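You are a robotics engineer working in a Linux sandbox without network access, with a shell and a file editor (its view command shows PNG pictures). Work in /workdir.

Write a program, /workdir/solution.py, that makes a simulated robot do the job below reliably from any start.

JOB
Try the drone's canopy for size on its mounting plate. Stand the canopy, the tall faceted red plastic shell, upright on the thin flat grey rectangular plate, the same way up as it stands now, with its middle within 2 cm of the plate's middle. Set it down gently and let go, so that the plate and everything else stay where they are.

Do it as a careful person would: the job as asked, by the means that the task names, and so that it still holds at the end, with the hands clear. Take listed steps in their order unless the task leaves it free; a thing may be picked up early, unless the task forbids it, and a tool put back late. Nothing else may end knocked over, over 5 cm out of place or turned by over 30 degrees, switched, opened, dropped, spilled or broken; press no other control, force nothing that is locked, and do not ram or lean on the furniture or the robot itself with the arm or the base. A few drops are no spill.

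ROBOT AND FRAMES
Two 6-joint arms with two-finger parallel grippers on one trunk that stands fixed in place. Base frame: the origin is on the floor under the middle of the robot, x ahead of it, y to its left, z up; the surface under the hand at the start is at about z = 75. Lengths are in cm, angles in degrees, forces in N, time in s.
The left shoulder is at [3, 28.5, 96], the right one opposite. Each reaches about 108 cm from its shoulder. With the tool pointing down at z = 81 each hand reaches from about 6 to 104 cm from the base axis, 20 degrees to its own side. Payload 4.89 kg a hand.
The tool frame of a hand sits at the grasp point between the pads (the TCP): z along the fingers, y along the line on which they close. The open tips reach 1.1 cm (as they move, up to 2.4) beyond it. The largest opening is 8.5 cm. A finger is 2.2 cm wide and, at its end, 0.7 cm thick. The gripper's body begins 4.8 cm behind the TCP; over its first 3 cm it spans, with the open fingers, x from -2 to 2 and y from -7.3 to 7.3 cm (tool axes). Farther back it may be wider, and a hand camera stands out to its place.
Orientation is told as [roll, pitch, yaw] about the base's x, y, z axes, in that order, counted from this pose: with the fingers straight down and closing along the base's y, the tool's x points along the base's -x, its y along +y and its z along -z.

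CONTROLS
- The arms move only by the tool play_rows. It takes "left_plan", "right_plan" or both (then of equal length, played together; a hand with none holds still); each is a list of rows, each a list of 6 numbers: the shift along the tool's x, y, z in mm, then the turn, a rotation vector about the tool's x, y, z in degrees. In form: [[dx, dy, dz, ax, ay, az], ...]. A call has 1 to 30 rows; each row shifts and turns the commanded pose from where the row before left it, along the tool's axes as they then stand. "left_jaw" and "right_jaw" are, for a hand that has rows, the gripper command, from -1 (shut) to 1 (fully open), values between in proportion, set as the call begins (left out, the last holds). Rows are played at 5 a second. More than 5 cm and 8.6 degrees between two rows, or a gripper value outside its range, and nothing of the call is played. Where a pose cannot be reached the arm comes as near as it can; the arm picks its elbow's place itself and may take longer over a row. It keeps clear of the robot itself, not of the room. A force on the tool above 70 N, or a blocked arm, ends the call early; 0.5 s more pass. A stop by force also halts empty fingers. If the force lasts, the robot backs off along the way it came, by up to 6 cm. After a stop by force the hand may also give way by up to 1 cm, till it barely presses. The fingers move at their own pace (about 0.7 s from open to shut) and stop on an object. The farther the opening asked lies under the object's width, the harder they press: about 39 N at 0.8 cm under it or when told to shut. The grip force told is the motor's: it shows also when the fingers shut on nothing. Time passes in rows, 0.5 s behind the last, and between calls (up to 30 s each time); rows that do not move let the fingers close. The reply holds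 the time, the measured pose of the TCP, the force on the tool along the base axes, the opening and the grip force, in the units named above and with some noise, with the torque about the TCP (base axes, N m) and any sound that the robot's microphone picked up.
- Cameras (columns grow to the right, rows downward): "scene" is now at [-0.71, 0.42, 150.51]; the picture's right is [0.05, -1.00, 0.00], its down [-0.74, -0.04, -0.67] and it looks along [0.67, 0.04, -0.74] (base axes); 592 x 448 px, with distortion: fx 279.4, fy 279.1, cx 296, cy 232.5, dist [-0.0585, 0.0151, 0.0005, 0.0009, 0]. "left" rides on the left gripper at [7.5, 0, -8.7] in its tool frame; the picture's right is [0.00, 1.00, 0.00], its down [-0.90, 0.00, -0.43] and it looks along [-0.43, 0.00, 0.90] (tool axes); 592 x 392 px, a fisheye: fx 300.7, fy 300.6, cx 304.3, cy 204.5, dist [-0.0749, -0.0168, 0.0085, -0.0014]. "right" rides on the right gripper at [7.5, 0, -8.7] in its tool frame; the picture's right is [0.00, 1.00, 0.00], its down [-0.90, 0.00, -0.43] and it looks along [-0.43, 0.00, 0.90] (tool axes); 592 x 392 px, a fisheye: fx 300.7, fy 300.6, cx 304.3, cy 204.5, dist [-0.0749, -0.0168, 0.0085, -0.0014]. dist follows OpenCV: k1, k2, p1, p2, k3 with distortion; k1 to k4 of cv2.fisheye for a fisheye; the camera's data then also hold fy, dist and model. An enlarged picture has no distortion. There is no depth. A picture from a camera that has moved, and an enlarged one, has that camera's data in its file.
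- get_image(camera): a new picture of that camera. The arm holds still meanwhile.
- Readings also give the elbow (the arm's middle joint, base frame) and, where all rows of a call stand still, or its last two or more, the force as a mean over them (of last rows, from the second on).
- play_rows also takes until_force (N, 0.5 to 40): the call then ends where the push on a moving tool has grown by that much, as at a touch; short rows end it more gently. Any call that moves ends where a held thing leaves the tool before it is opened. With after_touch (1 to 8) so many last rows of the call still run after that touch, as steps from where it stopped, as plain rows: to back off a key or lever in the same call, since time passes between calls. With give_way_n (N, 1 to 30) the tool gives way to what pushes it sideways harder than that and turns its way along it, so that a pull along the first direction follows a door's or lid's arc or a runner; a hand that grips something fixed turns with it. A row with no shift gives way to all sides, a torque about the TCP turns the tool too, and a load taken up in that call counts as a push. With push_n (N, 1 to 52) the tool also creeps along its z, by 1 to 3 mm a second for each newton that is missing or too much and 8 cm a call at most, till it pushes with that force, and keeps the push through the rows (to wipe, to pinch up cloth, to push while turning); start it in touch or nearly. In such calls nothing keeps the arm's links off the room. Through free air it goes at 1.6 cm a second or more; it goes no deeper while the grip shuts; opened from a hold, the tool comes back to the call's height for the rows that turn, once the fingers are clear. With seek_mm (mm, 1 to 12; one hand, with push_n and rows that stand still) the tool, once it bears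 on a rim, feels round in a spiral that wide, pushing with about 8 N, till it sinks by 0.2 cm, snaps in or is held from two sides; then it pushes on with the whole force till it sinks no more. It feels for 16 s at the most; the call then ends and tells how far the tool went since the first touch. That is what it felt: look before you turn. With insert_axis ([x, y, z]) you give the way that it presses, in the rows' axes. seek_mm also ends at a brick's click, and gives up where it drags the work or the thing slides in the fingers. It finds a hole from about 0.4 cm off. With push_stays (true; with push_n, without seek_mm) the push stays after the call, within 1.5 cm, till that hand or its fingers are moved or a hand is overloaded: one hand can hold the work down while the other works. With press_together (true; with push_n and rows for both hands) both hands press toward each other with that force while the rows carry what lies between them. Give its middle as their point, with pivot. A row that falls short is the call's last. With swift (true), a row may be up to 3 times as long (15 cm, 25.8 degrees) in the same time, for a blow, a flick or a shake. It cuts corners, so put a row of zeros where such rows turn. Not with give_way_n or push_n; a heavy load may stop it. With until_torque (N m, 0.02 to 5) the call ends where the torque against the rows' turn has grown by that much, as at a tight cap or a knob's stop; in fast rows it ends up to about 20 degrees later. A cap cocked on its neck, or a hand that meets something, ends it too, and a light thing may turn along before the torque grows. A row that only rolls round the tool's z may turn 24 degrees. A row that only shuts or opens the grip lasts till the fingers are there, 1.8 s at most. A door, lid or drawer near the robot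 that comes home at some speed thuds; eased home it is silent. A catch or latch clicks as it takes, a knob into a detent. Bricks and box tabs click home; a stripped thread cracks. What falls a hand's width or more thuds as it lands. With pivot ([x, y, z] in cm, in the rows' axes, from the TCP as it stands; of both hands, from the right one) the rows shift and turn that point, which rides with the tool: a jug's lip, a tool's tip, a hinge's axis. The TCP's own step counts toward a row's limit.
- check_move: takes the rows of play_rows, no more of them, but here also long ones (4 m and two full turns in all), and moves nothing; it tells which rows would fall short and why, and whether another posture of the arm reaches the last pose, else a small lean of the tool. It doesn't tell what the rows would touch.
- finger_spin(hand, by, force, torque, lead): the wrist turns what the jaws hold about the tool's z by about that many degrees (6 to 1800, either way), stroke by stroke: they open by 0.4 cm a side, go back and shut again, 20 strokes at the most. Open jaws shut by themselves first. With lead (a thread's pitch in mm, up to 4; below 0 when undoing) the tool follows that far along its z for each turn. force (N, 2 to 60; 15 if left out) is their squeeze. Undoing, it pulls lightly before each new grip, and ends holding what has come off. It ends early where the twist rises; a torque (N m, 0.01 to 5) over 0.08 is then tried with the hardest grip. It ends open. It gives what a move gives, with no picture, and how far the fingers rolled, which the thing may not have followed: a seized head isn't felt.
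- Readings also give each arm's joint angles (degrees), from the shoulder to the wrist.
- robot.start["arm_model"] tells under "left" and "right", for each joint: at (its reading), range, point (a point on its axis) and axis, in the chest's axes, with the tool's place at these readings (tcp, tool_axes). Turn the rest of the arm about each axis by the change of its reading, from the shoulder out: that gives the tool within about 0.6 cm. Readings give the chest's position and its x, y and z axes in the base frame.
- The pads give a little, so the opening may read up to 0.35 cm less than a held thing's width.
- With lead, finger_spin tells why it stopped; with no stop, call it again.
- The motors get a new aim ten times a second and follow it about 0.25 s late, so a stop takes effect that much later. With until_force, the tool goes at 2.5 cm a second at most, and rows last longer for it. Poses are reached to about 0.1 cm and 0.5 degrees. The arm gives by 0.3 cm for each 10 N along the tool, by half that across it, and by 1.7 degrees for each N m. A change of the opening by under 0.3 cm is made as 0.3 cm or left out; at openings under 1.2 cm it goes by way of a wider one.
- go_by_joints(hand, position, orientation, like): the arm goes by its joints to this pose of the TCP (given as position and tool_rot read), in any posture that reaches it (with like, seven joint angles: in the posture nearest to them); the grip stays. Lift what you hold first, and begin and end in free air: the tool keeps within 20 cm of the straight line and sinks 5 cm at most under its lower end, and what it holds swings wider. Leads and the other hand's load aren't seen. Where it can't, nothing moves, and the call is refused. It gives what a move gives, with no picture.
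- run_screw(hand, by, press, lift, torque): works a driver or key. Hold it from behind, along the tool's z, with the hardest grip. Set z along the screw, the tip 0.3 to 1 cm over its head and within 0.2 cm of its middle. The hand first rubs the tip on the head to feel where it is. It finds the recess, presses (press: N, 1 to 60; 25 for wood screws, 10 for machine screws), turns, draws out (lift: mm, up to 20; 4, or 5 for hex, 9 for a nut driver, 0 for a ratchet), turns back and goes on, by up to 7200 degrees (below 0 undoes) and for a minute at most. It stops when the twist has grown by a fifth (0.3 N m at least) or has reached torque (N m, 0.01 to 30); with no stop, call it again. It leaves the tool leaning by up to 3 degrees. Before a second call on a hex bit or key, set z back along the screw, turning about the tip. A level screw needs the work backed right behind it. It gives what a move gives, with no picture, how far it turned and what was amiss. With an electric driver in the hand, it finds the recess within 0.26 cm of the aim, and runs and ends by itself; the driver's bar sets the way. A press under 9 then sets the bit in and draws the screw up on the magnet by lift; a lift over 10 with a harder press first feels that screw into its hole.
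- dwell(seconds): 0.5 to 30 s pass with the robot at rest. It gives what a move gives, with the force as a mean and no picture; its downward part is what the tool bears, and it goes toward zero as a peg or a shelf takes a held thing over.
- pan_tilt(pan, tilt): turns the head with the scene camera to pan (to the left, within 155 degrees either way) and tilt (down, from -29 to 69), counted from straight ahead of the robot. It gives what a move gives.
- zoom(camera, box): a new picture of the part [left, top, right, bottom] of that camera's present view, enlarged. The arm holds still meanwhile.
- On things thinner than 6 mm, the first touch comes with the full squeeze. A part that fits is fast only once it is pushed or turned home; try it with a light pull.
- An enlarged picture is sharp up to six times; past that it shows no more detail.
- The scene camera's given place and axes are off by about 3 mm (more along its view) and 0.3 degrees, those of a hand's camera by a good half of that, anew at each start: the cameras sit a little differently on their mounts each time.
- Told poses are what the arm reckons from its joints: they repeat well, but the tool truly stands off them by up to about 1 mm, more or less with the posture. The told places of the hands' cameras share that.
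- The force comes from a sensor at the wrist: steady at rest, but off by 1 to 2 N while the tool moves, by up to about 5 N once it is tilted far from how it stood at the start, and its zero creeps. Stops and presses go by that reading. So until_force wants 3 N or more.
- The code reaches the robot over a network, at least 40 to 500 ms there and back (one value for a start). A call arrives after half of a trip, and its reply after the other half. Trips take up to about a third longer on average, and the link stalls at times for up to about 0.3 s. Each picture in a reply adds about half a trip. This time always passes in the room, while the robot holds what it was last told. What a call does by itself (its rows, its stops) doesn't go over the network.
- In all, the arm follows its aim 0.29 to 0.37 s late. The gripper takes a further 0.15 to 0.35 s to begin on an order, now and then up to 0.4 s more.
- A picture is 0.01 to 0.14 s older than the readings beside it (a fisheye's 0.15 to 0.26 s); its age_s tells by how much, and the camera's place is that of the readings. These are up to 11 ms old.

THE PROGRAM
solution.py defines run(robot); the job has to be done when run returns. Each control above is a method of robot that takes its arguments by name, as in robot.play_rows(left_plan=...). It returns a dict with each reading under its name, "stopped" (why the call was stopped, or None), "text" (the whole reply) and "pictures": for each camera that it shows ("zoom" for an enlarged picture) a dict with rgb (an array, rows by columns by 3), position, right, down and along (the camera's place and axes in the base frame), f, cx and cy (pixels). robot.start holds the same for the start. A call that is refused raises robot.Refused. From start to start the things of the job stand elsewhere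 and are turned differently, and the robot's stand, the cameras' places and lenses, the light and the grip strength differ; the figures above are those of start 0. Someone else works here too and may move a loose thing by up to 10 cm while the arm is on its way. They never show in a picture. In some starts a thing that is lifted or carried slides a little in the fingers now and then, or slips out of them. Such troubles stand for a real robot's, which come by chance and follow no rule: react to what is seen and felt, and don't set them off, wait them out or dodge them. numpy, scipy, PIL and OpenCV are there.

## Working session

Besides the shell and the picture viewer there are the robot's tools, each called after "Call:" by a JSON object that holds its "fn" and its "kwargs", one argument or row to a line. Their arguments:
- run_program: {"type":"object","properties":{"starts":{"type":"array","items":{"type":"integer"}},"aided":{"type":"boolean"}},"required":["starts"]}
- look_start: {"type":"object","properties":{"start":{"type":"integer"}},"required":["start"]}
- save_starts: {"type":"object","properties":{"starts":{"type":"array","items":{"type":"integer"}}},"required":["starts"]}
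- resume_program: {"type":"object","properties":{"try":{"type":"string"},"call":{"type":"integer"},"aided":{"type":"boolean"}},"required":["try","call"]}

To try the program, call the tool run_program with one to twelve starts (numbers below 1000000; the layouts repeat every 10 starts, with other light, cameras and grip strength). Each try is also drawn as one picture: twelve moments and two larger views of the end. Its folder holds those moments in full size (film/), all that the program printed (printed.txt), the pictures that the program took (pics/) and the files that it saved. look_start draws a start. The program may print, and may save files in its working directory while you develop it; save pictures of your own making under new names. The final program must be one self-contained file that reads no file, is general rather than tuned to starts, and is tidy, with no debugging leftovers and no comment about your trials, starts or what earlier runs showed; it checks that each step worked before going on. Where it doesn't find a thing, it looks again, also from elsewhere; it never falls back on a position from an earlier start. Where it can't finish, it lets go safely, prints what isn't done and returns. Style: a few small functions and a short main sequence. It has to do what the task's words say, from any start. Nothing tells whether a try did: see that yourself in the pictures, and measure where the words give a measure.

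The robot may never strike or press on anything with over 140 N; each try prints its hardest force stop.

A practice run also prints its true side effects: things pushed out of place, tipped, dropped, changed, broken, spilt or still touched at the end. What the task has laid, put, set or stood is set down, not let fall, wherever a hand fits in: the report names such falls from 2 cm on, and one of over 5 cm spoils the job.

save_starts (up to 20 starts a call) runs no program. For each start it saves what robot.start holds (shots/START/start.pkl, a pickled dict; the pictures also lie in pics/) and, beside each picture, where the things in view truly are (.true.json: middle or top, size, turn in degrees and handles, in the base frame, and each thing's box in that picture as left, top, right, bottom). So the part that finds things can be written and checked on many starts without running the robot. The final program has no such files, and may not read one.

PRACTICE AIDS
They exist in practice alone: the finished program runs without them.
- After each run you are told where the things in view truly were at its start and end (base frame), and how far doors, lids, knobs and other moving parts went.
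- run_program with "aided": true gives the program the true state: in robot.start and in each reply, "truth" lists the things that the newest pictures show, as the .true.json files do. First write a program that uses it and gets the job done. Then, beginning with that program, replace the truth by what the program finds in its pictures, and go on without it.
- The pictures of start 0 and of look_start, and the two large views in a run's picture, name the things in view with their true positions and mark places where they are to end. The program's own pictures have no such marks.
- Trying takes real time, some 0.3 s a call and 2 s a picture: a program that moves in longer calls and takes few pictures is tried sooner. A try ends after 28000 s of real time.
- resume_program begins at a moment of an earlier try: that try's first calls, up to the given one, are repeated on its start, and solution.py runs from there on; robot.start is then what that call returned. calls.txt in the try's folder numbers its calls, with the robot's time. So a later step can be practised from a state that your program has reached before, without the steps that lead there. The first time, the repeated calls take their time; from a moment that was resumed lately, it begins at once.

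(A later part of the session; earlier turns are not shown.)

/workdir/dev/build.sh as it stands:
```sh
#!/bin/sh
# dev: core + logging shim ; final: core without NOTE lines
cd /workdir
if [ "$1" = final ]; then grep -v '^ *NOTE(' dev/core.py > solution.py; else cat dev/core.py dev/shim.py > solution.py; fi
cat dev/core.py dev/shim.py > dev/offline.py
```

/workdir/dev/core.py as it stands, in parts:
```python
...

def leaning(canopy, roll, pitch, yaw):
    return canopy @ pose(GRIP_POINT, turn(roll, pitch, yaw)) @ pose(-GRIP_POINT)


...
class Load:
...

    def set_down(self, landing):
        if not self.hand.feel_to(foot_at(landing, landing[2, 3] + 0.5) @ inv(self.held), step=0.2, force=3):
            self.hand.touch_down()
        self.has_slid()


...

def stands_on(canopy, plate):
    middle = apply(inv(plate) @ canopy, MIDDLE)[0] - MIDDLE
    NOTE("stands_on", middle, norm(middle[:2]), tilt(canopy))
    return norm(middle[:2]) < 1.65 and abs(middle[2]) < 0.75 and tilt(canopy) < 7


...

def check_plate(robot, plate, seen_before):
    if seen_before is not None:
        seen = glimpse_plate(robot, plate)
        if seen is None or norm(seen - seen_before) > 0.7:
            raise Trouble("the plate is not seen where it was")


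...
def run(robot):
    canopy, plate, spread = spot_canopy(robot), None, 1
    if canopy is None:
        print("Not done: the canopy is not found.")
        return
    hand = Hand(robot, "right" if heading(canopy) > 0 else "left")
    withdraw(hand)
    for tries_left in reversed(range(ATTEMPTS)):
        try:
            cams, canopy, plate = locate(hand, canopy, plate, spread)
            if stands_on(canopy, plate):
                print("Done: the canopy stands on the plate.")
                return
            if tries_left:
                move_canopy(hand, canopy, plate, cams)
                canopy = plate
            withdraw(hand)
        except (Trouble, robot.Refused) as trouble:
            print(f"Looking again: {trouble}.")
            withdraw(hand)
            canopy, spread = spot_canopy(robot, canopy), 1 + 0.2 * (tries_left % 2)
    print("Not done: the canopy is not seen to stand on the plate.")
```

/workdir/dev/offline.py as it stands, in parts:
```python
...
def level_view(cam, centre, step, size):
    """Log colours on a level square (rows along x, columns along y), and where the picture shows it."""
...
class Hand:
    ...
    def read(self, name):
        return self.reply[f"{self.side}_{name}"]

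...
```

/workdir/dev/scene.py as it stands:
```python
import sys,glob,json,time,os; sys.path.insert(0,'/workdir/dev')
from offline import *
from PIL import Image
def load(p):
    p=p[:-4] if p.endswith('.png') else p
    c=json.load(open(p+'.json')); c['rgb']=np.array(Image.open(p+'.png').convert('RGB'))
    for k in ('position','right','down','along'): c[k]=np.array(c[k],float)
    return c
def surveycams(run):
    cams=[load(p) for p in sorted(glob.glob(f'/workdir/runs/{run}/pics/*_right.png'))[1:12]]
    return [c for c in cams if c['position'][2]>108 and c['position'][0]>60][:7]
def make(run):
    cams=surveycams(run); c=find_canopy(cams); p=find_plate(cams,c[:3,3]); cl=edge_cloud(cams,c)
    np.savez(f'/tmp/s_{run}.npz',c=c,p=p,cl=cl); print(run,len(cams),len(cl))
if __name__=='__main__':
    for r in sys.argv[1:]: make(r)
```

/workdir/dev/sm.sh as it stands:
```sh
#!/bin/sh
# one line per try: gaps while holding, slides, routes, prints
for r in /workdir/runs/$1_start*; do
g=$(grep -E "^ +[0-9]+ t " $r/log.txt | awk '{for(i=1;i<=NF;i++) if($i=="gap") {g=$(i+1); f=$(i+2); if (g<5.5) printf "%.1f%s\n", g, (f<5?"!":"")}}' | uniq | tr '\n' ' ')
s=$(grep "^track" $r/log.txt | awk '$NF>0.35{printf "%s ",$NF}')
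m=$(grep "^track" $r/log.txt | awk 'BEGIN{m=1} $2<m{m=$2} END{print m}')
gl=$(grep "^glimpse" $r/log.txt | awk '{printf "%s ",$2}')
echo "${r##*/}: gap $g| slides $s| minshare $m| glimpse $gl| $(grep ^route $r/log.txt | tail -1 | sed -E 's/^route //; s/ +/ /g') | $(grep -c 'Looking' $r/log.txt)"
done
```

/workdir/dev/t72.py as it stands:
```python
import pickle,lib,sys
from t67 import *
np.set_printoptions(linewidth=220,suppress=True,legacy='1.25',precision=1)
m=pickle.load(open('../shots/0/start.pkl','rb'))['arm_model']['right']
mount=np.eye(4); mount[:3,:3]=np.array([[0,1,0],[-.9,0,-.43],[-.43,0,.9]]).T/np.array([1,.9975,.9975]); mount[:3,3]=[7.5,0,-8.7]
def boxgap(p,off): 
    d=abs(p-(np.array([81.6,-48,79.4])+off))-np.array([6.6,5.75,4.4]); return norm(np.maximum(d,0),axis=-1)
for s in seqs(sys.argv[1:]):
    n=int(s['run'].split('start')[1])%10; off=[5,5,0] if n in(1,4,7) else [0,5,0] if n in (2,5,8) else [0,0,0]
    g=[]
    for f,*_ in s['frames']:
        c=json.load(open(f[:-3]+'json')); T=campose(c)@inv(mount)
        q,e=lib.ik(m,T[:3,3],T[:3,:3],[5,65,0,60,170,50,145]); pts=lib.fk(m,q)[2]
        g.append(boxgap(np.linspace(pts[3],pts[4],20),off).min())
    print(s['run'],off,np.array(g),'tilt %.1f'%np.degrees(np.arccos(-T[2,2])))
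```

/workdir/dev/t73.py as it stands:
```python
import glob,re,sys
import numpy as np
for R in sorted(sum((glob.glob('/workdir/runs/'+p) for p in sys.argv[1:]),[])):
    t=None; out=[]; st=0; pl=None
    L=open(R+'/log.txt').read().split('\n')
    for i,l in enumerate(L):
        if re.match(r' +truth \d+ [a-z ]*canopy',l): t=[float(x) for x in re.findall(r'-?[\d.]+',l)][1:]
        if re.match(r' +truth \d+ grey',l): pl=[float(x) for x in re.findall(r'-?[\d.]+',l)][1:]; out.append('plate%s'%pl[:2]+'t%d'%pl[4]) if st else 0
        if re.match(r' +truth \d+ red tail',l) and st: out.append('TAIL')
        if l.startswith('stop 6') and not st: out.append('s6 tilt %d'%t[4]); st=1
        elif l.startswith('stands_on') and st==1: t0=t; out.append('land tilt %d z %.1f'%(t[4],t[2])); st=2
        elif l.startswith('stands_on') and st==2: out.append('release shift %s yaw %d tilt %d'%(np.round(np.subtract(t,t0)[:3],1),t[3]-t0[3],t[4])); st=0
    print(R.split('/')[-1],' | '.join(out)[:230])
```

Call:
{"fn": "run_program", "kwargs": {
  "starts": [141,147,148,149,150,151,152,153,154,155],
  "aided": true
}}

```text
start 141: the program ran to its end; ended at 159 s after 74 calls; force stops 0; side effects: none; picture: runs/027_start141/film.png
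truly, at the start (base frame, cm): red printed canopy middle [101.2, -3.4, 79.7], turned -90.0 degrees; grey mounting plate middle [92.9, -5.2, 75.6], turned -142.0 degrees; red propeller nut middle [68.6, 37.0, 94.7], turned -90.0 degrees; red propeller nut middle [68.6, 3.0, 94.7], turned -90.0 degrees; motor bell middle [68.6, 37.0, 92.5], turned to 0.0 degrees (shut 0.0, open 360.0); motor bell middle [68.6, 3.0, 92.5], turned to 0.0 degrees (shut 0.0, open 360.0); quadcopter middle [85.0, 21.4, 83.9], turned -90.0 degrees; red battery lead middle [76.7, 21.3, 78.5]; black battery lead middle [76.5, 21.7, 78.3]; spare radio receiver middle [67.0, 5.6, 76.3], turned -63.0 degrees; flight battery's amber socket middle [76.2, 26.0, 76.6], turned -28.0 degrees; quadcopter's amber plug middle [76.8, 27.2, 76.7], turned -28.0 degrees; iron cord middle [65.0, -31.3, 75.4]; black power lead middle [77.7, 29.8, 78.1]; red power lead middle [78.2, 29.4, 78.1]; flight battery middle [82.4, 19.2, 81.4], turned -90.0 degrees
truly, at the end (base frame, cm): red printed canopy middle [92.0, -5.3, 80.4], turned -81.0 degrees; grey mounting plate middle [92.9, -5.2, 75.6], turned -142.0 degrees; red propeller nut middle [68.6, 37.0, 94.7], turned -90.0 degrees; red propeller nut middle [68.6, 3.0, 94.7], turned -90.0 degrees; motor bell middle [68.6, 37.0, 92.5], turned to 0.0 degrees (shut 0.0, open 360.0); red propeller nut middle [101.4, 3.0, 94.7], turned -90.0 degrees; motor bell middle [68.6, 3.0, 92.5], turned to 0.0 degrees (shut 0.0, open 360.0); motor bell middle [101.4, 3.0, 92.5], turned to 0.0 degrees (shut 0.0, open 360.0); tail light button middle [97.5, -13.4, 78.7], slid to -0.0 (shut 0.0, open 0.2); blue painter's tape middle [99.6, -16.0, 80.0], turned -98.0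 degrees; red tail light middle [96.5, -10.2, 77.4], turned -100.0 degrees; quadcopter middle [85.0, 21.4, 83.9], turned -90.0 degrees; red battery lead middle [76.7, 21.3, 78.5]; black battery lead middle [76.5, 21.7, 78.3]; soldering iron middle [82.0, -8.8, 76.3], turned -136.0 degrees; spare radio receiver middle [67.0, 5.6, 76.3], turned -63.0 degrees
truly, parts that move: motor bell turns from 0 (shut) to 360 (open) degrees: 0 at the start, 0 to 0 on the way, 0 at the end; motor bell turns from 0 (shut) to 360 (open) degrees: 0 at the start, 0 to 0 on the way, 0 at the end; motor bell turns from 0 (shut) to 360 (open) degrees: 0 at the start, 0 to 0 on the way, 0 at the end; tail light button slides from 0 (shut) to 2 (open) mm: -0 at the start, -0 to -0 on the way, -0 at the end; motor bell turns from 0 (shut) to 360 (open) degrees: 0 at the start, 0 to 0 on the way, 0 at the end; soldering station power button slides from 0 (shut) to 2 (open) mm: -0 at the start, -0 to -0 on the way, -0 at the end
Done: the canopy stands on the plate.

start 147: the program ran to its end; ended at 163 s after 72 calls; force stops 0; side effects: none; picture: runs/027_start147/film.png
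truly, at the start (base frame, cm): red printed canopy middle [101.2, -3.4, 79.7], turned -90.0 degrees; grey mounting plate middle [92.9, -5.2, 75.6], turned -142.0 degrees; motor bell middle [68.6, 37.0, 92.5], turned to 0.0 degrees (shut 0.0, open 360.0); red propeller nut middle [68.6, 3.0, 94.7], turned -90.0 degrees; motor bell middle [68.6, 3.0, 92.5], turned to 0.0 degrees (shut 0.0, open 360.0); red battery lead middle [76.7, 21.3, 78.5]; black battery lead middle [76.5, 21.7, 78.3]; long-nose pliers middle [69.5, 34.4, 75.9], turned -85.0 degrees; flight battery's amber socket middle [76.2, 26.0, 76.6], turned -28.0 degrees; black power lead middle [77.7, 29.8, 78.1]; quadcopter's amber plug middle [76.8, 27.2, 76.7], turned -28.0 degrees; spare radio receiver middle [67.0, 5.6, 76.3], turned -63.0 degrees; red power lead middle [78.2, 29.4, 78.1]; pliers handle middle [71.2, 36.0, 75.9], turned to -0.0 degrees (shut 0.0, open 35.0); quadcopter middle [85.0, 21.4, 83.9], turned -90.0 degrees; flight battery middle [82.4, 19.2, 81.4], turned -90.0 degrees
truly, at the end (base frame, cm): red printed canopy middle [91.7, -5.6, 80.4], turned -81.0 degrees; grey mounting plate middle [92.9, -5.2, 75.6], turned -142.0 degrees; motor bell middle [68.6, 37.0, 92.5], turned to 0.0 degrees (shut 0.0, open 360.0); red propeller nut middle [101.4, 3.0, 94.7], turned -90.0 degrees; motor bell middle [101.4, 3.0, 92.5], turned to 0.0 degrees (shut 0.0, open 360.0); tail light button middle [97.5, -13.4, 78.7], slid to -0.0 (shut 0.0, open 0.2); blue painter's tape middle [99.6, -16.0, 80.0], turned -98.0 degrees; red tail light middle [96.5, -10.2, 77.4], turned -100.0 degrees; red propeller nut middle [68.6, 3.0, 94.7], turned -90.0 degrees; motor bell middle [68.6, 3.0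, 92.5], turned to 0.0 degrees (shut 0.0, open 360.0); red battery lead middle [76.7, 21.3, 78.5]; black battery lead middle [76.5, 21.7, 78.3]; long-nose pliers middle [69.5, 34.4, 75.9], turned -85.0 degrees; flight battery's amber socket middle [76.2, 26.0, 76.6], turned -28.0 degrees; soldering iron middle [82.0, -8.8, 76.3], turned -136.0 degrees; black power lead middle [77.7, 29.8, 78.1]
truly, parts that move: motor bell turns from 0 (shut) to 360 (open) degrees: 0 at the start, 0 to 0 on the way, 0 at the end; motor bell turns from 0 (shut) to 360 (open) degrees: 0 at the start, 0 to 0 on the way, 0 at the end; pliers handle turns from 0 (shut) to 35 (open) degrees: -0 at the start, -0 to -0 on the way, -0 at the end; motor bell turns from 0 (shut) to 360 (open) degrees: 0 at the start, 0 to 0 on the way, 0 at the end; tail light button slides from 0 (shut) to 2 (open) mm: -0 at the start, -0 to -0 on the way, -0 at the end; motor bell turns from 0 (shut) to 360 (open) degrees: 0 at the start, 0 to 0 on the way, 0 at the end
Done: the canopy stands on the plate.

start 148: the program ran to its end; ended at 153 s after 74 calls; force stops 0; side effects: none; picture: runs/027_start148/film.png
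truly, at the start (base frame, cm): red printed canopy middle [96.2, -3.4, 79.7], turned -90.0 degrees; grey mounting plate middle [87.9, -5.2, 75.6], turned -142.0 degrees; quadcopter middle [80.0, 21.4, 83.9], turned -90.0 degrees; red propeller nut middle [63.6, 37.0, 94.7], turned -90.0 degrees; motor bell middle [63.6, 37.0, 92.5], turned to 0.0 degrees (shut 0.0, open 360.0); flight battery middle [77.4, 19.2, 81.4], turned -90.0 degrees; red battery lead middle [71.7, 21.3, 78.5]; black battery lead middle [71.5, 21.7, 78.3]; red power lead middle [73.2, 29.4, 78.1]; black power lead middle [72.7, 29.8, 78.1]; flight battery's amber socket middle [71.2, 26.0, 76.6], turned -28.0 degrees; quadcopter's amber plug middle [71.8, 27.2, 76.7], turned -28.0 degrees; white towel middle [77.2, 19.5, 75.4], its own corners [[69.0, 65.0, 75.3], [47.4, -16.0, 75.3], [85.2, -26.1, 75.3], [107.1, 54.9, 75.3]], 98% lying open; pliers handle middle [66.2, 36.0, 75.9], turned to -0.0 degrees (shut 0.0, open 35.0); red propeller nut middle [63.6, 3.0, 94.7], turned -90.0 degrees; long-nose pliers middle [64.5, 34.4, 75.9], turned -85.0 degrees
truly, at the end (base frame, cm): red printed canopy middle [86.7, -5.3, 80.4], turned -86.0 degrees; grey mounting plate middle [87.9, -5.2, 75.6], turned -142.0 degrees; quadcopter middle [80.0, 21.4, 83.9], turned -90.0 degrees; red propeller nut middle [63.6, 37.0, 94.7], turned -90.0 degrees; motor bell middle [63.6, 37.0, 92.5], turned to 0.0 degrees (shut 0.0, open 360.0); flight battery middle [77.4, 19.2, 81.4], turned -90.0 degrees; red battery lead middle [71.7, 21.3, 78.5]; black battery lead middle [71.5, 21.7, 78.3]; red propeller nut middle [96.4, 3.0, 94.7], turned -90.0 degrees; red power lead middle [73.2, 29.4, 78.1]; black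 power lead middle [72.7, 29.8, 78.1]; motor bell middle [96.4, 3.0, 92.5], turned to 0.0 degrees (shut 0.0, open 360.0); flight battery's amber socket middle [71.2, 26.0, 76.6], turned -28.0 degrees; quadcopter's amber plug middle [71.8, 27.2, 76.7], turned -28.0 degrees; tail light button middle [92.5, -13.4, 78.7], slid to -0.0 (shut 0.0, open 0.2); blue painter's tape middle [94.6, -16.0, 80.0], turned -98.0 degrees
truly, parts that move: motor bell turns from 0 (shut) to 360 (open) degrees: 0 at the start, 0 to 0 on the way, 0 at the end; pliers handle turns from 0 (shut) to 35 (open) degrees: -0 at the start, -0 to -0 on the way, -0 at the end; motor bell turns from 0 (shut) to 360 (open) degrees: 0 at the start, 0 to 0 on the way, 0 at the end; motor bell turns from 0 (shut) to 360 (open) degrees: 0 at the start, 0 to 0 on the way, 0 at the end; tail light button slides from 0 (shut) to 2 (open) mm: -0 at the start, -0 to -0 on the way, -0 at the end; motor bell turns from 0 (shut) to 360 (open) degrees: 0 at the start, 0 to 0 on the way, 0 at the end
Done: the canopy stands on the plate.

start 149: the program ran to its end; ended at 147 s after 72 calls; force stops 0; side effects: none; picture: runs/027_start149/film.png
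truly, at the start (base frame, cm): red printed canopy middle [96.2, -8.4, 79.7], turned -90.0 degrees; grey mounting plate middle [87.9, -10.2, 75.6], turned -142.0 degrees; red propeller nut middle [63.6, 32.1, 94.7], turned -90.0 degrees; motor bell middle [63.6, 32.1, 92.5], turned to 0.0 degrees (shut 0.0, open 360.0); iron cord middle [60.0, -36.3, 75.4]; black power lead middle [72.7, 24.8, 78.1]; red power lead middle [73.2, 24.5, 78.1]; soldering station power button middle [75.7, -51.2, 81.4], slid to -0.0 (shut 0.0, open 0.2); long-nose pliers middle [64.5, 29.4, 75.9], turned -85.0 degrees; red battery lead middle [71.7, 16.4, 78.5]; black battery lead middle [71.5, 16.7, 78.3]; quadcopter middle [80.0, 16.4, 83.9], turned -90.0 degrees; flight battery's amber socket middle [71.2, 21.0, 76.6], turned -28.0 degrees; pliers handle middle [66.2, 31.0, 75.9], turned to -0.0 degrees (shut 0.0, open 35.0); quadcopter's amber plug middle [71.8, 22.2, 76.7], turned -28.0 degrees; temperature dial middle [74.9, -50.4, 77.6], turned to -60.0 degrees (shut -60.0, open 60.0)
truly, at the end (base frame, cm): red printed canopy middle [86.7, -10.4, 80.4], turned -82.0 degrees; grey mounting plate middle [87.9, -10.1, 75.6], turned -142.0 degrees; red propeller nut middle [63.6, 32.1, 94.7], turned -90.0 degrees; motor bell middle [63.6, 32.1, 92.5], turned to 0.0 degrees (shut 0.0, open 360.0); red propeller nut middle [96.4, -2.0, 94.7], turned -90.0 degrees; motor bell middle [96.4, -2.0, 92.5], turned to 0.0 degrees (shut 0.0, open 360.0); tail light button middle [92.5, -18.4, 78.7], slid to -0.0 (shut 0.0, open 0.2); blue painter's tape middle [94.6, -21.0, 80.0], turned -98.0 degrees; black power lead middle [72.7, 24.8, 78.1]; red tail light middle [91.5, -15.1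, 77.4], turned -100.0 degrees; red power lead middle [73.2, 24.5, 78.1]; long-nose pliers middle [64.5, 29.4, 75.9], turned -85.0 degrees; red battery lead middle [71.7, 16.4, 78.5]; black battery lead middle [71.5, 16.7, 78.3]; quadcopter middle [80.0, 16.4, 83.9], turned -90.0 degrees; flight battery's amber socket middle [71.2, 21.0, 76.6], turned -28.0 degrees
truly, parts that move: motor bell turns from 0 (shut) to 360 (open) degrees: 0 at the start, 0 to 0 on the way, 0 at the end; soldering station power button slides from 0 (shut) to 2 (open) mm: -0 at the start, -0 to -0 on the way, -0 at the end; pliers handle turns from 0 (shut) to 35 (open) degrees: -0 at the start, -0 to -0 on the way, -0 at the end; temperature dial turns from -60 (shut) to 60 (open) degrees: -60 at the start, -60 to -60 on the way, -60 at the end; motor bell turns from 0 (shut) to 360 (open) degrees: 0 at the start, 0 to 0 on the way, 0 at the end; motor bell turns from 0 (shut) to 360 (open) degrees: 0 at the start, 0 to 0 on the way, 0 at the end; tail light button slides from 0 (shut) to 2 (open) mm: -0 at the start, -0 to -0 on the way, -0 at the end; motor bell turns from 0 (shut) to 360 (open) degrees: 0 at the start, 0 to 0 on the way, 0 at the end
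Done: the canopy stands on the plate.

start 150: the program ran to its end; ended at 154 s after 72 calls; force stops 0; side effects: none; picture: runs/027_start150/film.png
truly, at the start (base frame, cm): red printed canopy middle [96.2, -8.4, 79.7], turned -90.0 degrees; grey mounting plate middle [87.9, -10.2, 75.6], turned -142.0 degrees; red propeller nut middle [63.6, 32.1, 94.7], turned -90.0 degrees; motor bell middle [63.6, 32.1, 92.5], turned to 0.0 degrees (shut 0.0, open 360.0); iron cord middle [60.0, -36.3, 75.4]; quadcopter middle [80.0, 16.4, 83.9], turned -90.0 degrees; black power lead middle [72.7, 24.8, 78.1]; red power lead middle [73.2, 24.5, 78.1]; red battery lead middle [71.7, 16.4, 78.5]; quadcopter's amber plug middle [71.8, 22.2, 76.7], turned -28.0 degrees; long-nose pliers middle [64.5, 29.4, 75.9], turned -85.0 degrees; black battery lead middle [71.5, 16.7, 78.3]; pliers handle middle [66.2, 31.0, 75.9], turned to -0.0 degrees (shut 0.0, open 35.0); flight battery's amber socket middle [71.2, 21.0, 76.6], turned -28.0 degrees; flight battery middle [77.4, 14.2, 81.4], turned -90.0 degrees; red propeller nut middle [63.6, -2.0, 94.7], turned -90.0 degrees
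truly, at the end (base frame, cm): red printed canopy middle [86.8, -10.4, 80.4], turned -80.0 degrees; grey mounting plate middle [87.9, -10.2, 75.6], turned -142.0 degrees; red propeller nut middle [63.6, 32.1, 94.7], turned -90.0 degrees; motor bell middle [63.6, 32.1, 92.5], turned to 0.0 degrees (shut 0.0, open 360.0); red propeller nut middle [96.4, -2.0, 94.7], turned -90.0 degrees; motor bell middle [96.4, -2.0, 92.5], turned to 0.0 degrees (shut 0.0, open 360.0); tail light button middle [92.5, -18.4, 78.7], slid to -0.0 (shut 0.0, open 0.2); blue painter's tape middle [94.6, -21.0, 80.0], turned -98.0 degrees; red tail light middle [91.5, -15.1, 77.4], turned -100.0 degrees; soldering iron middle [77.0, -13.8, 76.3], turned -136.0 degrees; long steel screw middle [84.6, -7.0, 75.7], turned -50.0 degrees; long steel screw middle [85.1, -6.1, 75.7], turned -47.0 degrees; quadcopter middle [80.0, 16.4, 83.9], turned -90.0 degrees; long steel screw middle [85.1, -5.3, 75.7], turned -44.0 degrees; red propeller nut middle [63.6, -2.0, 94.7], turned -90.0 degrees; long steel screw middle [85.3, -4.7, 75.7], turned -45.0 degrees
truly, parts that move: motor bell turns from 0 (shut) to 360 (open) degrees: 0 at the start, 0 to 0 on the way, 0 at the end; pliers handle turns from 0 (shut) to 35 (open) degrees: -0 at the start, -0 to -0 on the way, -0 at the end; motor bell turns from 0 (shut) to 360 (open) degrees: 0 at the start, 0 to 0 on the way, 0 at the end; motor bell turns from 0 (shut) to 360 (open) degrees: 0 at the start, 0 to 0 on the way, 0 at the end; tail light button slides from 0 (shut) to 2 (open) mm: -0 at the start, -0 to -0 on the way, -0 at the end; motor bell turns from 0 (shut) to 360 (open) degrees: 0 at the start, 0 to 0 on the way, 0 at the end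; 9 mm box's right catch turns from 0 (shut) to 80 (open) degrees: -0 at the start, -0 to -0 on the way, -0 at the end
Done: the canopy stands on the plate.

start 151: the program ran to its end; ended at 175 s after 72 calls; force stops 0; side effects: none; picture: runs/027_start151/film.png
truly, at the start (base frame, cm): red printed canopy middle [101.2, -3.4, 79.7], turned -90.0 degrees; grey mounting plate middle [92.9, -5.2, 75.6], turned -142.0 degrees; iron cord middle [65.0, -31.3, 75.4]; motor bell middle [68.6, 3.0, 92.5], turned to 0.0 degrees (shut 0.0, open 360.0); soldering station power button middle [80.7, -46.2, 81.4], slid to -0.0 (shut 0.0, open 0.2); red propeller nut middle [68.6, 37.0, 94.7], turned -90.0 degrees; temperature dial middle [79.8, -45.4, 77.6], turned to -60.0 degrees (shut -60.0, open 60.0); motor bell middle [68.6, 37.0, 92.5], turned to 0.0 degrees (shut 0.0, open 360.0); tied jumper wire bundle middle [74.7, -10.6, 75.8], turned -90.0 degrees; soldering station middle [86.6, -43.0, 79.4], turned -90.0 degrees; soldering iron middle [82.0, -8.8, 76.3], turned -136.0 degrees; four-wire signal lead middle [70.7, -6.9, 75.8], turned -90.0 degrees; iron stand middle [68.0, -52.0, 77.3], turned 0.0 degrees; spare radio receiver middle [67.0, 5.6, 76.3], turned -63.0 degrees; five-wire signal lead middle [65.7, -0.6, 75.7], turned -90.0 degrees; battery leaflet middle [95.6, -24.5, 75.0], its own corners [[93.1, -18.6, 75.0], [90.9, -28.9, 75.0], [98.1, -30.4, 75.0], [100.3, -20.2, 75.0]], 100% lying open
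truly, at the end (base frame, cm): red printed canopy middle [91.9, -5.3, 80.4], turned -82.0 degrees; grey mounting plate middle [92.9, -5.2, 75.6], turned -142.0 degrees; red propeller nut middle [101.4, 3.0, 94.7], turned -90.0 degrees; motor bell middle [101.4, 3.0, 92.5], turned to 0.0 degrees (shut 0.0, open 360.0); tail light button middle [97.5, -13.4, 78.7], slid to -0.0 (shut 0.0, open 0.2); blue painter's tape middle [99.6, -16.0, 80.0], turned -98.0 degrees; red tail light middle [96.5, -10.2, 77.4], turned -100.0 degrees; red propeller nut middle [68.6, 3.0, 94.7], turned -90.0 degrees; soldering iron middle [82.0, -8.8, 76.3], turned -136.0 degrees; long steel screw middle [89.6, -2.0, 75.7], turned -50.0 degrees; motor bell middle [68.6, 3.0, 92.5], turned to 0.0 degrees (shut 0.0, open 360.0); long steel screw middle [90.1, -1.1, 75.7], turned -47.0 degrees; long steel screw middle [90.1, -0.4, 75.7], turned -44.0 degrees; long steel screw middle [90.3, 0.3, 75.7], turned -45.0 degrees; long steel screw middle [90.4, 1.0, 75.7], turned -44.0 degrees; screwdriver bit middle [81.2, -3.1, 75.7], turned 84.0 degrees
truly, parts that move: motor bell turns from 0 (shut) to 360 (open) degrees: 0 at the start, 0 to 0 on the way, 0 at the end; soldering station power button slides from 0 (shut) to 2 (open) mm: -0 at the start, -0 to -0 on the way, -0 at the end; temperature dial turns from -60 (shut) to 60 (open) degrees: -60 at the start, -60 to -60 on the way, -60 at the end; motor bell turns from 0 (shut) to 360 (open) degrees: 0 at the start, 0 to 0 on the way, 0 at the end; motor bell turns from 0 (shut) to 360 (open) degrees: 0 at the start, 0 to 0 on the way, 0 at the end; tail light button slides from 0 (shut) to 2 (open) mm: -0 at the start, -0 to -0 on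 the way, -0 at the end; 9 mm box's right catch turns from 0 (shut) to 80 (open) degrees: -0 at the start, -0 to -0 on the way, -0 at the end; motor bell turns from 0 (shut) to 360 (open) degrees: 0 at the start, 0 to 0 on the way, 0 at the end
Done: the canopy stands on the plate.

start 152: the program ran to its end; ended at 144 s after 72 calls; force stops 0; side effects: none; picture: runs/027_start152/film.png
truly, at the start (base frame, cm): red printed canopy middle [96.2, -3.4, 79.7], turned -90.0 degrees; grey mounting plate middle [87.9, -5.2, 75.6], turned -142.0 degrees; red propeller nut middle [63.6, 3.0, 94.7], turned -90.0 degrees; motor bell middle [63.6, 3.0, 92.5], turned to 0.0 degrees (shut 0.0, open 360.0); red propeller nut middle [63.6, 37.0, 94.7], turned -90.0 degrees; motor bell middle [63.6, 37.0, 92.5], turned to 0.0 degrees (shut 0.0, open 360.0); iron cord middle [60.0, -31.3, 75.4]; soldering station power button middle [75.7, -46.2, 81.4], slid to -0.0 (shut 0.0, open 0.2); temperature dial middle [74.8, -45.4, 77.6], turned to -60.0 degrees (shut -60.0, open 60.0); soldering station middle [81.6, -43.0, 79.4], turned -90.0 degrees; iron stand middle [63.0, -52.0, 77.3], turned 0.0 degrees; spare radio receiver middle [62.0, 5.6, 76.3], turned -63.0 degrees; red battery lead middle [71.7, 21.3, 78.5]; black battery lead middle [71.5, 21.7, 78.3]; quadcopter middle [80.0, 21.4, 83.9], turned -90.0 degrees; tied jumper wire bundle middle [69.7, -10.6, 75.8], turned -90.0 degrees
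truly, at the end (base frame, cm): red printed canopy middle [86.8, -5.2, 80.4], turned -81.0 degrees; grey mounting plate middle [87.9, -5.2, 75.6], turned -142.0 degrees; red propeller nut middle [96.4, 3.0, 94.7], turned -90.0 degrees; motor bell middle [96.4, 3.0, 92.5], turned to 0.0 degrees (shut 0.0, open 360.0); tail light button middle [92.5, -13.4, 78.7], slid to -0.0 (shut 0.0, open 0.2); red propeller nut middle [63.6, 3.0, 94.7], turned -90.0 degrees; blue painter's tape middle [94.6, -16.0, 80.0], turned -98.0 degrees; red tail light middle [91.5, -10.2, 77.4], turned -100.0 degrees; motor bell middle [63.6, 3.0, 92.5], turned to 0.0 degrees (shut 0.0, open 360.0); red propeller nut middle [63.6, 37.0, 94.7], turned -90.0 degrees; motor bell middle [63.6, 37.0, 92.5], turned to 0.0 degrees (shut 0.0, open 360.0); soldering iron middle [77.0, -8.8, 76.3], turned -136.0 degrees; long steel screw middle [84.6, -2.0, 75.7], turned -50.0 degrees; long steel screw middle [85.1, -1.1, 75.7], turned -47.0 degrees; long steel screw middle [85.1, -0.4, 75.7], turned -44.0 degrees; long steel screw middle [85.3, 0.3, 75.7], turned -45.0 degrees
truly, parts that move: motor bell turns from 0 (shut) to 360 (open) degrees: 0 at the start, 0 to 0 on the way, 0 at the end; motor bell turns from 0 (shut) to 360 (open) degrees: 0 at the start, 0 to 0 on the way, 0 at the end; soldering station power button slides from 0 (shut) to 2 (open) mm: -0 at the start, -0 to -0 on the way, -0 at the end; temperature dial turns from -60 (shut) to 60 (open) degrees: -60 at the start, -60 to -60 on the way, -60 at the end; motor bell turns from 0 (shut) to 360 (open) degrees: 0 at the start, 0 to 0 on the way, 0 at the end; tail light button slides from 0 (shut) to 2 (open) mm: -0 at the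 start, -0 to -0 on the way, -0 at the end; 9 mm box's right catch turns from 0 (shut) to 80 (open) degrees: -0 at the start, -0 to -0 on the way, -0 at the end; motor bell turns from 0 (shut) to 360 (open) degrees: 0 at the start, 0 to 0 on the way, 0 at the end
Done: the canopy stands on the plate.

start 153: the program ran to its end; ended at 157 s after 72 calls; force stops 0; side effects: none; picture: runs/027_start153/film.png
truly, at the start (base frame, cm): red printed canopy middle [96.2, -8.4, 79.7], turned -90.0 degrees; grey mounting plate middle [87.9, -10.2, 75.6], turned -142.0 degrees; motor bell middle [63.6, 32.0, 92.5], turned to 0.0 degrees (shut 0.0, open 360.0); red propeller nut middle [63.6, -2.0, 94.7], turned -90.0 degrees; motor bell middle [63.6, -2.0, 92.5], turned to 0.0 degrees (shut 0.0, open 360.0); spare radio receiver middle [62.0, 0.6, 76.3], turned -63.0 degrees; iron cord middle [60.0, -36.3, 75.4]; red battery lead middle [71.7, 16.3, 78.5]; black battery lead middle [71.5, 16.7, 78.3]; long-nose pliers middle [64.5, 29.4, 75.9], turned -85.0 degrees; tied jumper wire bundle middle [69.7, -15.6, 75.8], turned -90.0 degrees; flight battery's amber socket middle [71.2, 21.0, 76.6], turned -28.0 degrees; black power lead middle [72.7, 24.8, 78.1]; quadcopter's amber plug middle [71.8, 22.2, 76.7], turned -28.0 degrees; pliers handle middle [66.2, 31.0, 75.9], turned to -0.0 degrees (shut 0.0, open 35.0); red power lead middle [73.2, 24.4, 78.1]
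truly, at the end (base frame, cm): red printed canopy middle [86.9, -10.4, 80.4], turned -78.0 degrees; grey mounting plate middle [87.9, -10.2, 75.6], turned -142.0 degrees; red propeller nut middle [96.4, -2.0, 94.7], turned -90.0 degrees; motor bell middle [96.4, -2.0, 92.5], turned to 0.0 degrees (shut 0.0, open 360.0); motor bell middle [63.6, 32.0, 92.5], turned to 0.0 degrees (shut 0.0, open 360.0); tail light button middle [92.5, -18.4, 78.7], slid to -0.0 (shut 0.0, open 0.2); blue painter's tape middle [94.6, -21.0, 80.0], turned -98.0 degrees; red tail light middle [91.5, -15.2, 77.4], turned -100.0 degrees; red propeller nut middle [63.6, -2.0, 94.7], turned -90.0 degrees; motor bell middle [63.6, -2.0, 92.5], turned to 0.0 degrees (shut 0.0, open 360.0); soldering iron middle [77.0, -13.8, 76.3], turned -136.0 degrees; long steel screw middle [84.6, -7.0, 75.7], turned -50.0 degrees; long steel screw middle [85.1, -6.1, 75.7], turned -47.0 degrees; long steel screw middle [85.1, -5.4, 75.7], turned -44.0 degrees; long steel screw middle [85.3, -4.7, 75.7], turned -45.0 degrees; long steel screw middle [85.4, -4.0, 75.7], turned -44.0 degrees
truly, parts that move: motor bell turns from 0 (shut) to 360 (open) degrees: 0 at the start, 0 to 0 on the way, 0 at the end; motor bell turns from 0 (shut) to 360 (open) degrees: 0 at the start, 0 to 0 on the way, 0 at the end; pliers handle turns from 0 (shut) to 35 (open) degrees: -0 at the start, -0 to -0 on the way, -0 at the end; motor bell turns from 0 (shut) to 360 (open) degrees: 0 at the start, 0 to 0 on the way, 0 at the end; tail light button slides from 0 (shut) to 2 (open) mm: -0 at the start, -0 to -0 on the way, -0 at the end; soldering station power button slides from 0 (shut) to 2 (open) mm: -0 at the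 start, -0 to -0 on the way, -0 at the end; 9 mm box's right catch turns from 0 (shut) to 80 (open) degrees: -0 at the start, -0 to -0 on the way, -0 at the end; motor bell turns from 0 (shut) to 360 (open) degrees: 0 at the start, 0 to 0 on the way, 0 at the end
Done: the canopy stands on the plate.

start 154: the program ran to its end; ended at 146 s after 72 calls; force stops 0; side effects: none; picture: runs/027_start154/film.png
truly, at the start (base frame, cm): red printed canopy middle [101.2, -3.4, 79.7], turned -90.0 degrees; grey mounting plate middle [92.9, -5.2, 75.6], turned -142.0 degrees; motor bell middle [68.6, 3.0, 92.5], turned to 0.0 degrees (shut 0.0, open 360.0); iron cord middle [65.0, -31.3, 75.4]; soldering station power button middle [80.7, -46.2, 81.4], slid to -0.0 (shut 0.0, open 0.2); motor bell middle [68.6, 37.0, 92.5], turned to 0.0 degrees (shut 0.0, open 360.0); spare radio receiver middle [67.0, 5.6, 76.3], turned -63.0 degrees; temperature dial middle [79.8, -45.4, 77.6], turned to -60.0 degrees (shut -60.0, open 60.0); soldering station middle [86.6, -43.0, 79.4], turned -90.0 degrees; red battery lead middle [76.7, 21.3, 78.5]; black battery lead middle [76.5, 21.7, 78.3]; five-wire signal lead middle [65.7, -0.6, 75.7], turned -90.0 degrees; iron stand middle [68.0, -52.0, 77.3], turned 0.0 degrees; tied jumper wire bundle middle [74.7, -10.6, 75.8], turned -90.0 degrees; flight battery's amber socket middle [76.2, 26.0, 76.6], turned -28.0 degrees; soldering iron middle [82.0, -8.8, 76.3], turned -136.0 degrees
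truly, at the end (base frame, cm): red printed canopy middle [91.8, -5.4, 80.4], turned -76.0 degrees; grey mounting plate middle [92.9, -5.2, 75.6], turned -142.0 degrees; red propeller nut middle [101.4, 3.0, 94.7], turned -90.0 degrees; motor bell middle [101.4, 3.0, 92.5], turned to 0.0 degrees (shut 0.0, open 360.0); red propeller nut middle [68.6, 3.0, 94.7], turned -90.0 degrees; motor bell middle [68.6, 3.0, 92.5], turned to 0.0 degrees (shut 0.0, open 360.0); tail light button middle [97.5, -13.4, 78.7], slid to -0.0 (shut 0.0, open 0.2); blue painter's tape middle [99.6, -16.0, 80.0], turned -98.0 degrees; red tail light middle [96.5, -10.2, 77.4], turned -100.0 degrees; soldering iron middle [82.0, -8.8, 76.3], turned -136.0 degrees; long steel screw middle [89.6, -2.0, 75.7], turned -50.0 degrees; long steel screw middle [90.1, -1.1, 75.7], turned -47.0 degrees; long steel screw middle [90.1, -0.4, 75.7], turned -44.0 degrees; long steel screw middle [90.3, 0.3, 75.7], turned -45.0 degrees; motor bell middle [68.6, 37.0, 92.5], turned to 0.0 degrees (shut 0.0, open 360.0); screwdriver bit middle [81.2, -3.1, 75.7], turned 85.0 degrees
truly, parts that move: motor bell turns from 0 (shut) to 360 (open) degrees: 0 at the start, 0 to 0 on the way, 0 at the end; soldering station power button slides from 0 (shut) to 2 (open) mm: -0 at the start, -0 to -0 on the way, -0 at the end; motor bell turns from 0 (shut) to 360 (open) degrees: 0 at the start, 0 to 0 on the way, 0 at the end; temperature dial turns from -60 (shut) to 60 (open) degrees: -60 at the start, -60 to -60 on the way, -60 at the end; motor bell turns from 0 (shut) to 360 (open) degrees: 0 at the start, 0 to 0 on the way, 0 at the end; tail light button slides from 0 (shut) to 2 (open) mm: -0 at the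 start, -0 to -0 on the way, -0 at the end; 9 mm box's right catch turns from 0 (shut) to 80 (open) degrees: -0 at the start, -0 to -0 on the way, -0 at the end; motor bell turns from 0 (shut) to 360 (open) degrees: 0 at the start, 0 to 0 on the way, 0 at the end
Done: the canopy stands on the plate.

start 155: the program ran to its end; ended at 171 s after 72 calls; force stops 0; side effects: none; picture: runs/027_start155/film.png
truly, at the start (base frame, cm): red printed canopy middle [96.2, -3.4, 79.7], turned -90.0 degrees; grey mounting plate middle [87.9, -5.2, 75.6], turned -142.0 degrees; red propeller nut middle [63.6, 37.0, 94.7], turned -90.0 degrees; motor bell middle [63.6, 37.0, 92.5], turned to 0.0 degrees (shut 0.0, open 360.0); quadcopter middle [80.0, 21.4, 83.9], turned -90.0 degrees; black power lead middle [72.7, 29.8, 78.1]; red battery lead middle [71.7, 21.3, 78.5]; black battery lead middle [71.5, 21.7, 78.3]; red power lead middle [73.2, 29.4, 78.1]; long-nose pliers middle [64.5, 34.4, 75.9], turned -85.0 degrees; flight battery's amber socket middle [71.2, 26.0, 76.6], turned -28.0 degrees; quadcopter's amber plug middle [71.8, 27.2, 76.7], turned -28.0 degrees; red propeller nut middle [63.6, 3.0, 94.7], turned -90.0 degrees; pliers handle middle [66.2, 36.0, 75.9], turned to -0.0 degrees (shut 0.0, open 35.0); motor bell middle [63.6, 3.0, 92.5], turned to 0.0 degrees (shut 0.0, open 360.0); flight battery middle [77.4, 19.2, 81.4], turned -90.0 degrees
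truly, at the end (base frame, cm): red printed canopy middle [86.6, -5.4, 80.4], turned -81.0 degrees; grey mounting plate middle [87.9, -5.2, 75.6], turned -142.0 degrees; red propeller nut middle [63.6, 37.0, 94.7], turned -90.0 degrees; motor bell middle [63.6, 37.0, 92.5], turned to 0.0 degrees (shut 0.0, open 360.0); red propeller nut middle [96.4, 3.0, 94.7], turned -90.0 degrees; motor bell middle [96.4, 3.0, 92.5], turned to 0.0 degrees (shut 0.0, open 360.0); tail light button middle [92.5, -13.4, 78.7], slid to -0.0 (shut 0.0, open 0.2); blue painter's tape middle [94.6, -16.0, 80.0], turned -98.0 degrees; red tail light middle [91.5, -10.2, 77.4], turned -100.0 degrees; soldering iron middle [77.0, -8.8, 76.3], turned -136.0 degrees; long steel screw middle [84.6, -2.0, 75.7], turned -50.0 degrees; quadcopter middle [80.0, 21.4, 83.9], turned -90.0 degrees; black power lead middle [72.7, 29.8, 78.1]; red battery lead middle [71.7, 21.3, 78.5]; black battery lead middle [71.5, 21.7, 78.3]; long steel screw middle [85.1, -1.1, 75.7], turned -47.0 degrees
truly, parts that move: motor bell turns from 0 (shut) to 360 (open) degrees: 0 at the start, 0 to 0 on the way, 0 at the end; pliers handle turns from 0 (shut) to 35 (open) degrees: -0 at the start, -0 to -0 on the way, -0 at the end; motor bell turns from 0 (shut) to 360 (open) degrees: 0 at the start, 0 to 0 on the way, 0 at the end; motor bell turns from 0 (shut) to 360 (open) degrees: 0 at the start, 0 to 0 on the way, 0 at the end; tail light button slides from 0 (shut) to 2 (open) mm: -0 at the start, -0 to -0 on the way, -0 at the end; motor bell turns from 0 (shut) to 360 (open) degrees: 0 at the start, 0 to 0 on the way, 0 at the end; soldering station power button slides from 0 (shut) to 2 (open) mm: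 -0 at the start, -0 to -0 on the way, -0 at the end
Done: the canopy stands on the plate.
```

```bash
cd /workdir; dev/sm.sh 027 | cut -c1-170; cd dev; python t73.py '027_*'; python t72.py '027_*' | awk '{print $1,$(NF-2),$NF}' | tr '\n' ';'; grep -h "truth" ../runs/027_*/log.txt | grep -v canopy | head; grep -h ^cpu ../runs/027_*/log.txt | tr '\n' ' '
```

```text
027_start141: gap 5.3! 4.7 4.6 | slides 0.37 | minshare 0.78| glimpse 0.98 0.98 0.96 | 29.83 (0.45, 3.5, 10, 4, 0) [(0.41, 1.08)] off [-0.96 -0.21] 54.73 [1.16 1.24 1.32 
027_start147: gap 5.3! 4.8 | slides | minshare 0.76| glimpse 0.98 0.97 0.95 | 25.43 (0.45, 3.5, 10, 4, 0) [(0.54, 1.34)] off [-1.13 -0.32] 54.35 [1.27 1.36 1.44 1.52 1.72
027_start148: gap 5.3! 4.7 4.6 | slides 0.38 0.37 | minshare 0.80| glimpse 0.98 0.97 0.97 | 23.89 (0.45, 3.5, 10, 4, 0) [(0.49, 1.14)] off [-1.04 -0.28] 50.40 [1.16 1.25 
027_start149: gap 5.3! 4.8 4.7 | slides | minshare 0.79| glimpse 0.97 0.96 0.95 | 25.48 (0.45, 3.5, 10, 4, 0) [(0.5, 1.08)] off [-0.97 -0.19] 54.58 [1.24 1.32 1.41 1.49 1
027_start150: gap 5.3! 4.7 | slides | minshare 0.77| glimpse 0.98 0.97 0.94 | 24.52 (0.45, 3.5, 10, 4, 0) [(0.52, 1.03)] off [-0.97 -0.19] 54.78 [1.31 1.4 1.48 1.56 1.71 
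027_start151: gap 5.3! 4.8 4.7 | slides 0.36 | minshare 0.80| glimpse 0.98 0.97 0.95 | 27.00 (0.45, 3.5, 10, 4, 0) [(0.54, 0.96)] off [-1.02 -0.12] 54.73 [1.29 1.38 1.46 
027_start152: gap 5.3! 4.8 4.7 | slides 0.40 | minshare 0.79| glimpse 0.97 0.94 0.96 | 23.94 (0.45, 3.5, 10, 4, 0) [(0.58, 1.06)] off [-1.08 -0.04] 55.07 [1.19 1.28 1.36 
027_start153: gap 5.3! 4.8 | slides 0.38 | minshare 0.76| glimpse 0.97 0.98 0.91 | 26.41 (0.45, 3.5, 10, 4, 0) [(0.55, 1.07)] off [-1.12 -0.34] 54.86 [1.23 1.31 1.39 1.48
027_start154: gap 5.3! 4.7 4.6 | slides | minshare 0.77| glimpse 0.98 0.97 0.96 | 56.06 (0.45, 3.5, 10, 0, 0) [(-0.02, 1.41)] off [-1.13 -0.32] 59.77 [1.2 1.28 1.36 1.45 
027_start155: gap 5.3! 4.7 | slides | minshare 0.76| glimpse 0.98 0.95 0.96 | 26.06 (0.45, 3.5, 10, 4, 0) [(0.52, 1.32)] off [-1.13 -0.32] 54.55 [1.39 1.47 1.55 1.64 1.72
027_start141 s6 tilt 3 | land tilt 1 z 80.3 | release shift [0. 0. 0.] yaw 0 tilt 1
027_start147 s6 tilt 1 | land tilt 0 z 80.3 | release shift [0. 0. 0.] yaw 0 tilt 0
027_start148 s6 tilt 3 | land tilt 1 z 80.3 | release shift [0. 0. 0.] yaw 0 tilt 1
027_start149 s6 tilt 2 | land tilt 2 z 80.3 | release shift [0. 0. 0.] yaw 0 tilt 2
027_start150 s6 tilt 2 | land tilt 1 z 80.3 | release shift [0. 0. 0.] yaw 0 tilt 1
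027_start151 s6 tilt 4 | land tilt 2 z 80.3 | release shift [0. 0. 0.] yaw 0 tilt 2
027_start152 s6 tilt 3 | land tilt 1 z 80.3 | release shift [0. 0. 0.] yaw 0 tilt 1
027_start153 s6 tilt 0 | land tilt 1 z 80.4 | release shift [0.1 0.  0. ] yaw 2 tilt 0
027_start154 s6 tilt 1 | land tilt 1 z 80.3 | release shift [ 0.  -0.2  0.1] yaw 0 tilt 1
027_start155 s6 tilt 1 | land tilt 1 z 80.3 | release shift [0. 0. 0.] yaw 0 tilt 1
027_start141 6.5] 53.9;027_start147 7.4] 51.2;027_start148 7.2] 54.0;027_start149 7.8] 52.6;027_start150 7.9] 52.0;027_start151 6.4] 53.4;027_start152 6.6] 52.3;027_start153 8.9] 49.8;027_start154 7.1] 52.0;027_start155 7.8] 51.0;cpu 32.95 cpu 34.18 cpu 33.32 cpu 31.39 cpu 32.66 cpu 33.81 cpu 31.08 cpu 35.40 cpu 32.82 cpu 33.49 
```

```bash
cd /workdir/dev; cat > t74.py <<'E'
from scene import *
import offline as O
O.NOTE=lambda *a,**k:None
out=[]
for R in sorted(glob.glob('/workdir/runs/0[12]*_start*')):
    r=R.split('/')[-1]
    if int(r[:3])<15: continue
    cams=surveycams(r)[::3]
    if not cams: continue
    n=[]
    for cam in cams:
        colours, shown = level_view(cam, cam['position'] - [0, 0, 1], 1 / 280, 560)
        e = cv2.Canny(np.uint8((colours - 3.2) * 100), 20, 40, L2gradient=True) * shown[..., 0]
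        n.append((e>0).sum()//2)
    out.append((max(n),r))
out.sort(); print(len(out),out[:3],out[-5:])
E
python t74.py; cd ..; dev/build.sh final; python -m pyflakes solution.py 2>&1 | head; python - <<'E'
import ast,re
s=open('/workdir/solution.py').read()
t=ast.parse(s)
names=[n.name for n in ast.walk(t) if isinstance(n,(ast.FunctionDef,ast.ClassDef))]+[x.id for n in t.body if isinstance(n,ast.Assign) for tg in n.targets for x in ast.walk(tg) if isinstance(x,ast.Name)]
print([n for n in names if len(re.findall(r'\b'+n+r'\b',s))<2], len(s.split('\n')), max(map(len,s.split('\n'))))
print(sorted(((n.end_lineno-n.lineno+1,n.name) for n in ast.walk(t) if isinstance(n,ast.FunctionDef)))[-8:])
E
```

```text
83 [(7722, '017_start117'), (7815, '017_start115'), (7853, '024_start117')] [(12017, '027_start153'), (12028, '020_start130'), (12668, '017_start110'), (13661, '026_start140'), (15061, '016_start12')]
python3.13: No module named pyflakes
['run'] 713 115
[(15, 'fit_canopy'), (15, 'plan_route'), (16, 'edge_cloud'), (16, 'plan_landing'), (19, 'match_plate'), (21, 'sweep_edges'), (22, 'move_canopy'), (22, 'run')]
```

```bash
cd /workdir; python - <<'E'
p='dev/core.py'; s=open(p).read()
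def rep(a,b):
    global s
    assert s.count(a)==1,a
    s=s.replace(a,b)
rep('''def leaning(canopy, roll, pitch, yaw):
''','''def leaning(canopy, roll, pitch, yaw):
    """The canopy turned about the point where it is gripped."""
''')
rep('''def stands_on(canopy, plate):
''','''def stands_on(canopy, plate):
    """Whether the canopy is upright, at the plate's level and well within 2 cm of its middle."""
''')
rep('''def check_plate(robot, plate, seen_before):
''','''def check_plate(robot, plate, seen_before):
    """Make sure that the plate has not been moved since the head first saw it."""
''')
rep('''    def set_down(self, landing):
''','''    def set_down(self, landing):
        """Bring the canopy upright over its landing, lower it till it bears and see how it sits."""
''')
rep('''                canopy = plate
''','''                canopy = plate  # the next look is aimed at the plate
''')
open(p,'w').write(s)
E
cp dev/core.py dev/core_v12.py; dev/build.sh final; cp solution.py dev/final_v12.py; grep -n "NOTE\|open(\|truth" solution.py; python -c "import ast;ast.parse(open('solution.py').read())"
```

```text
(no output)
```

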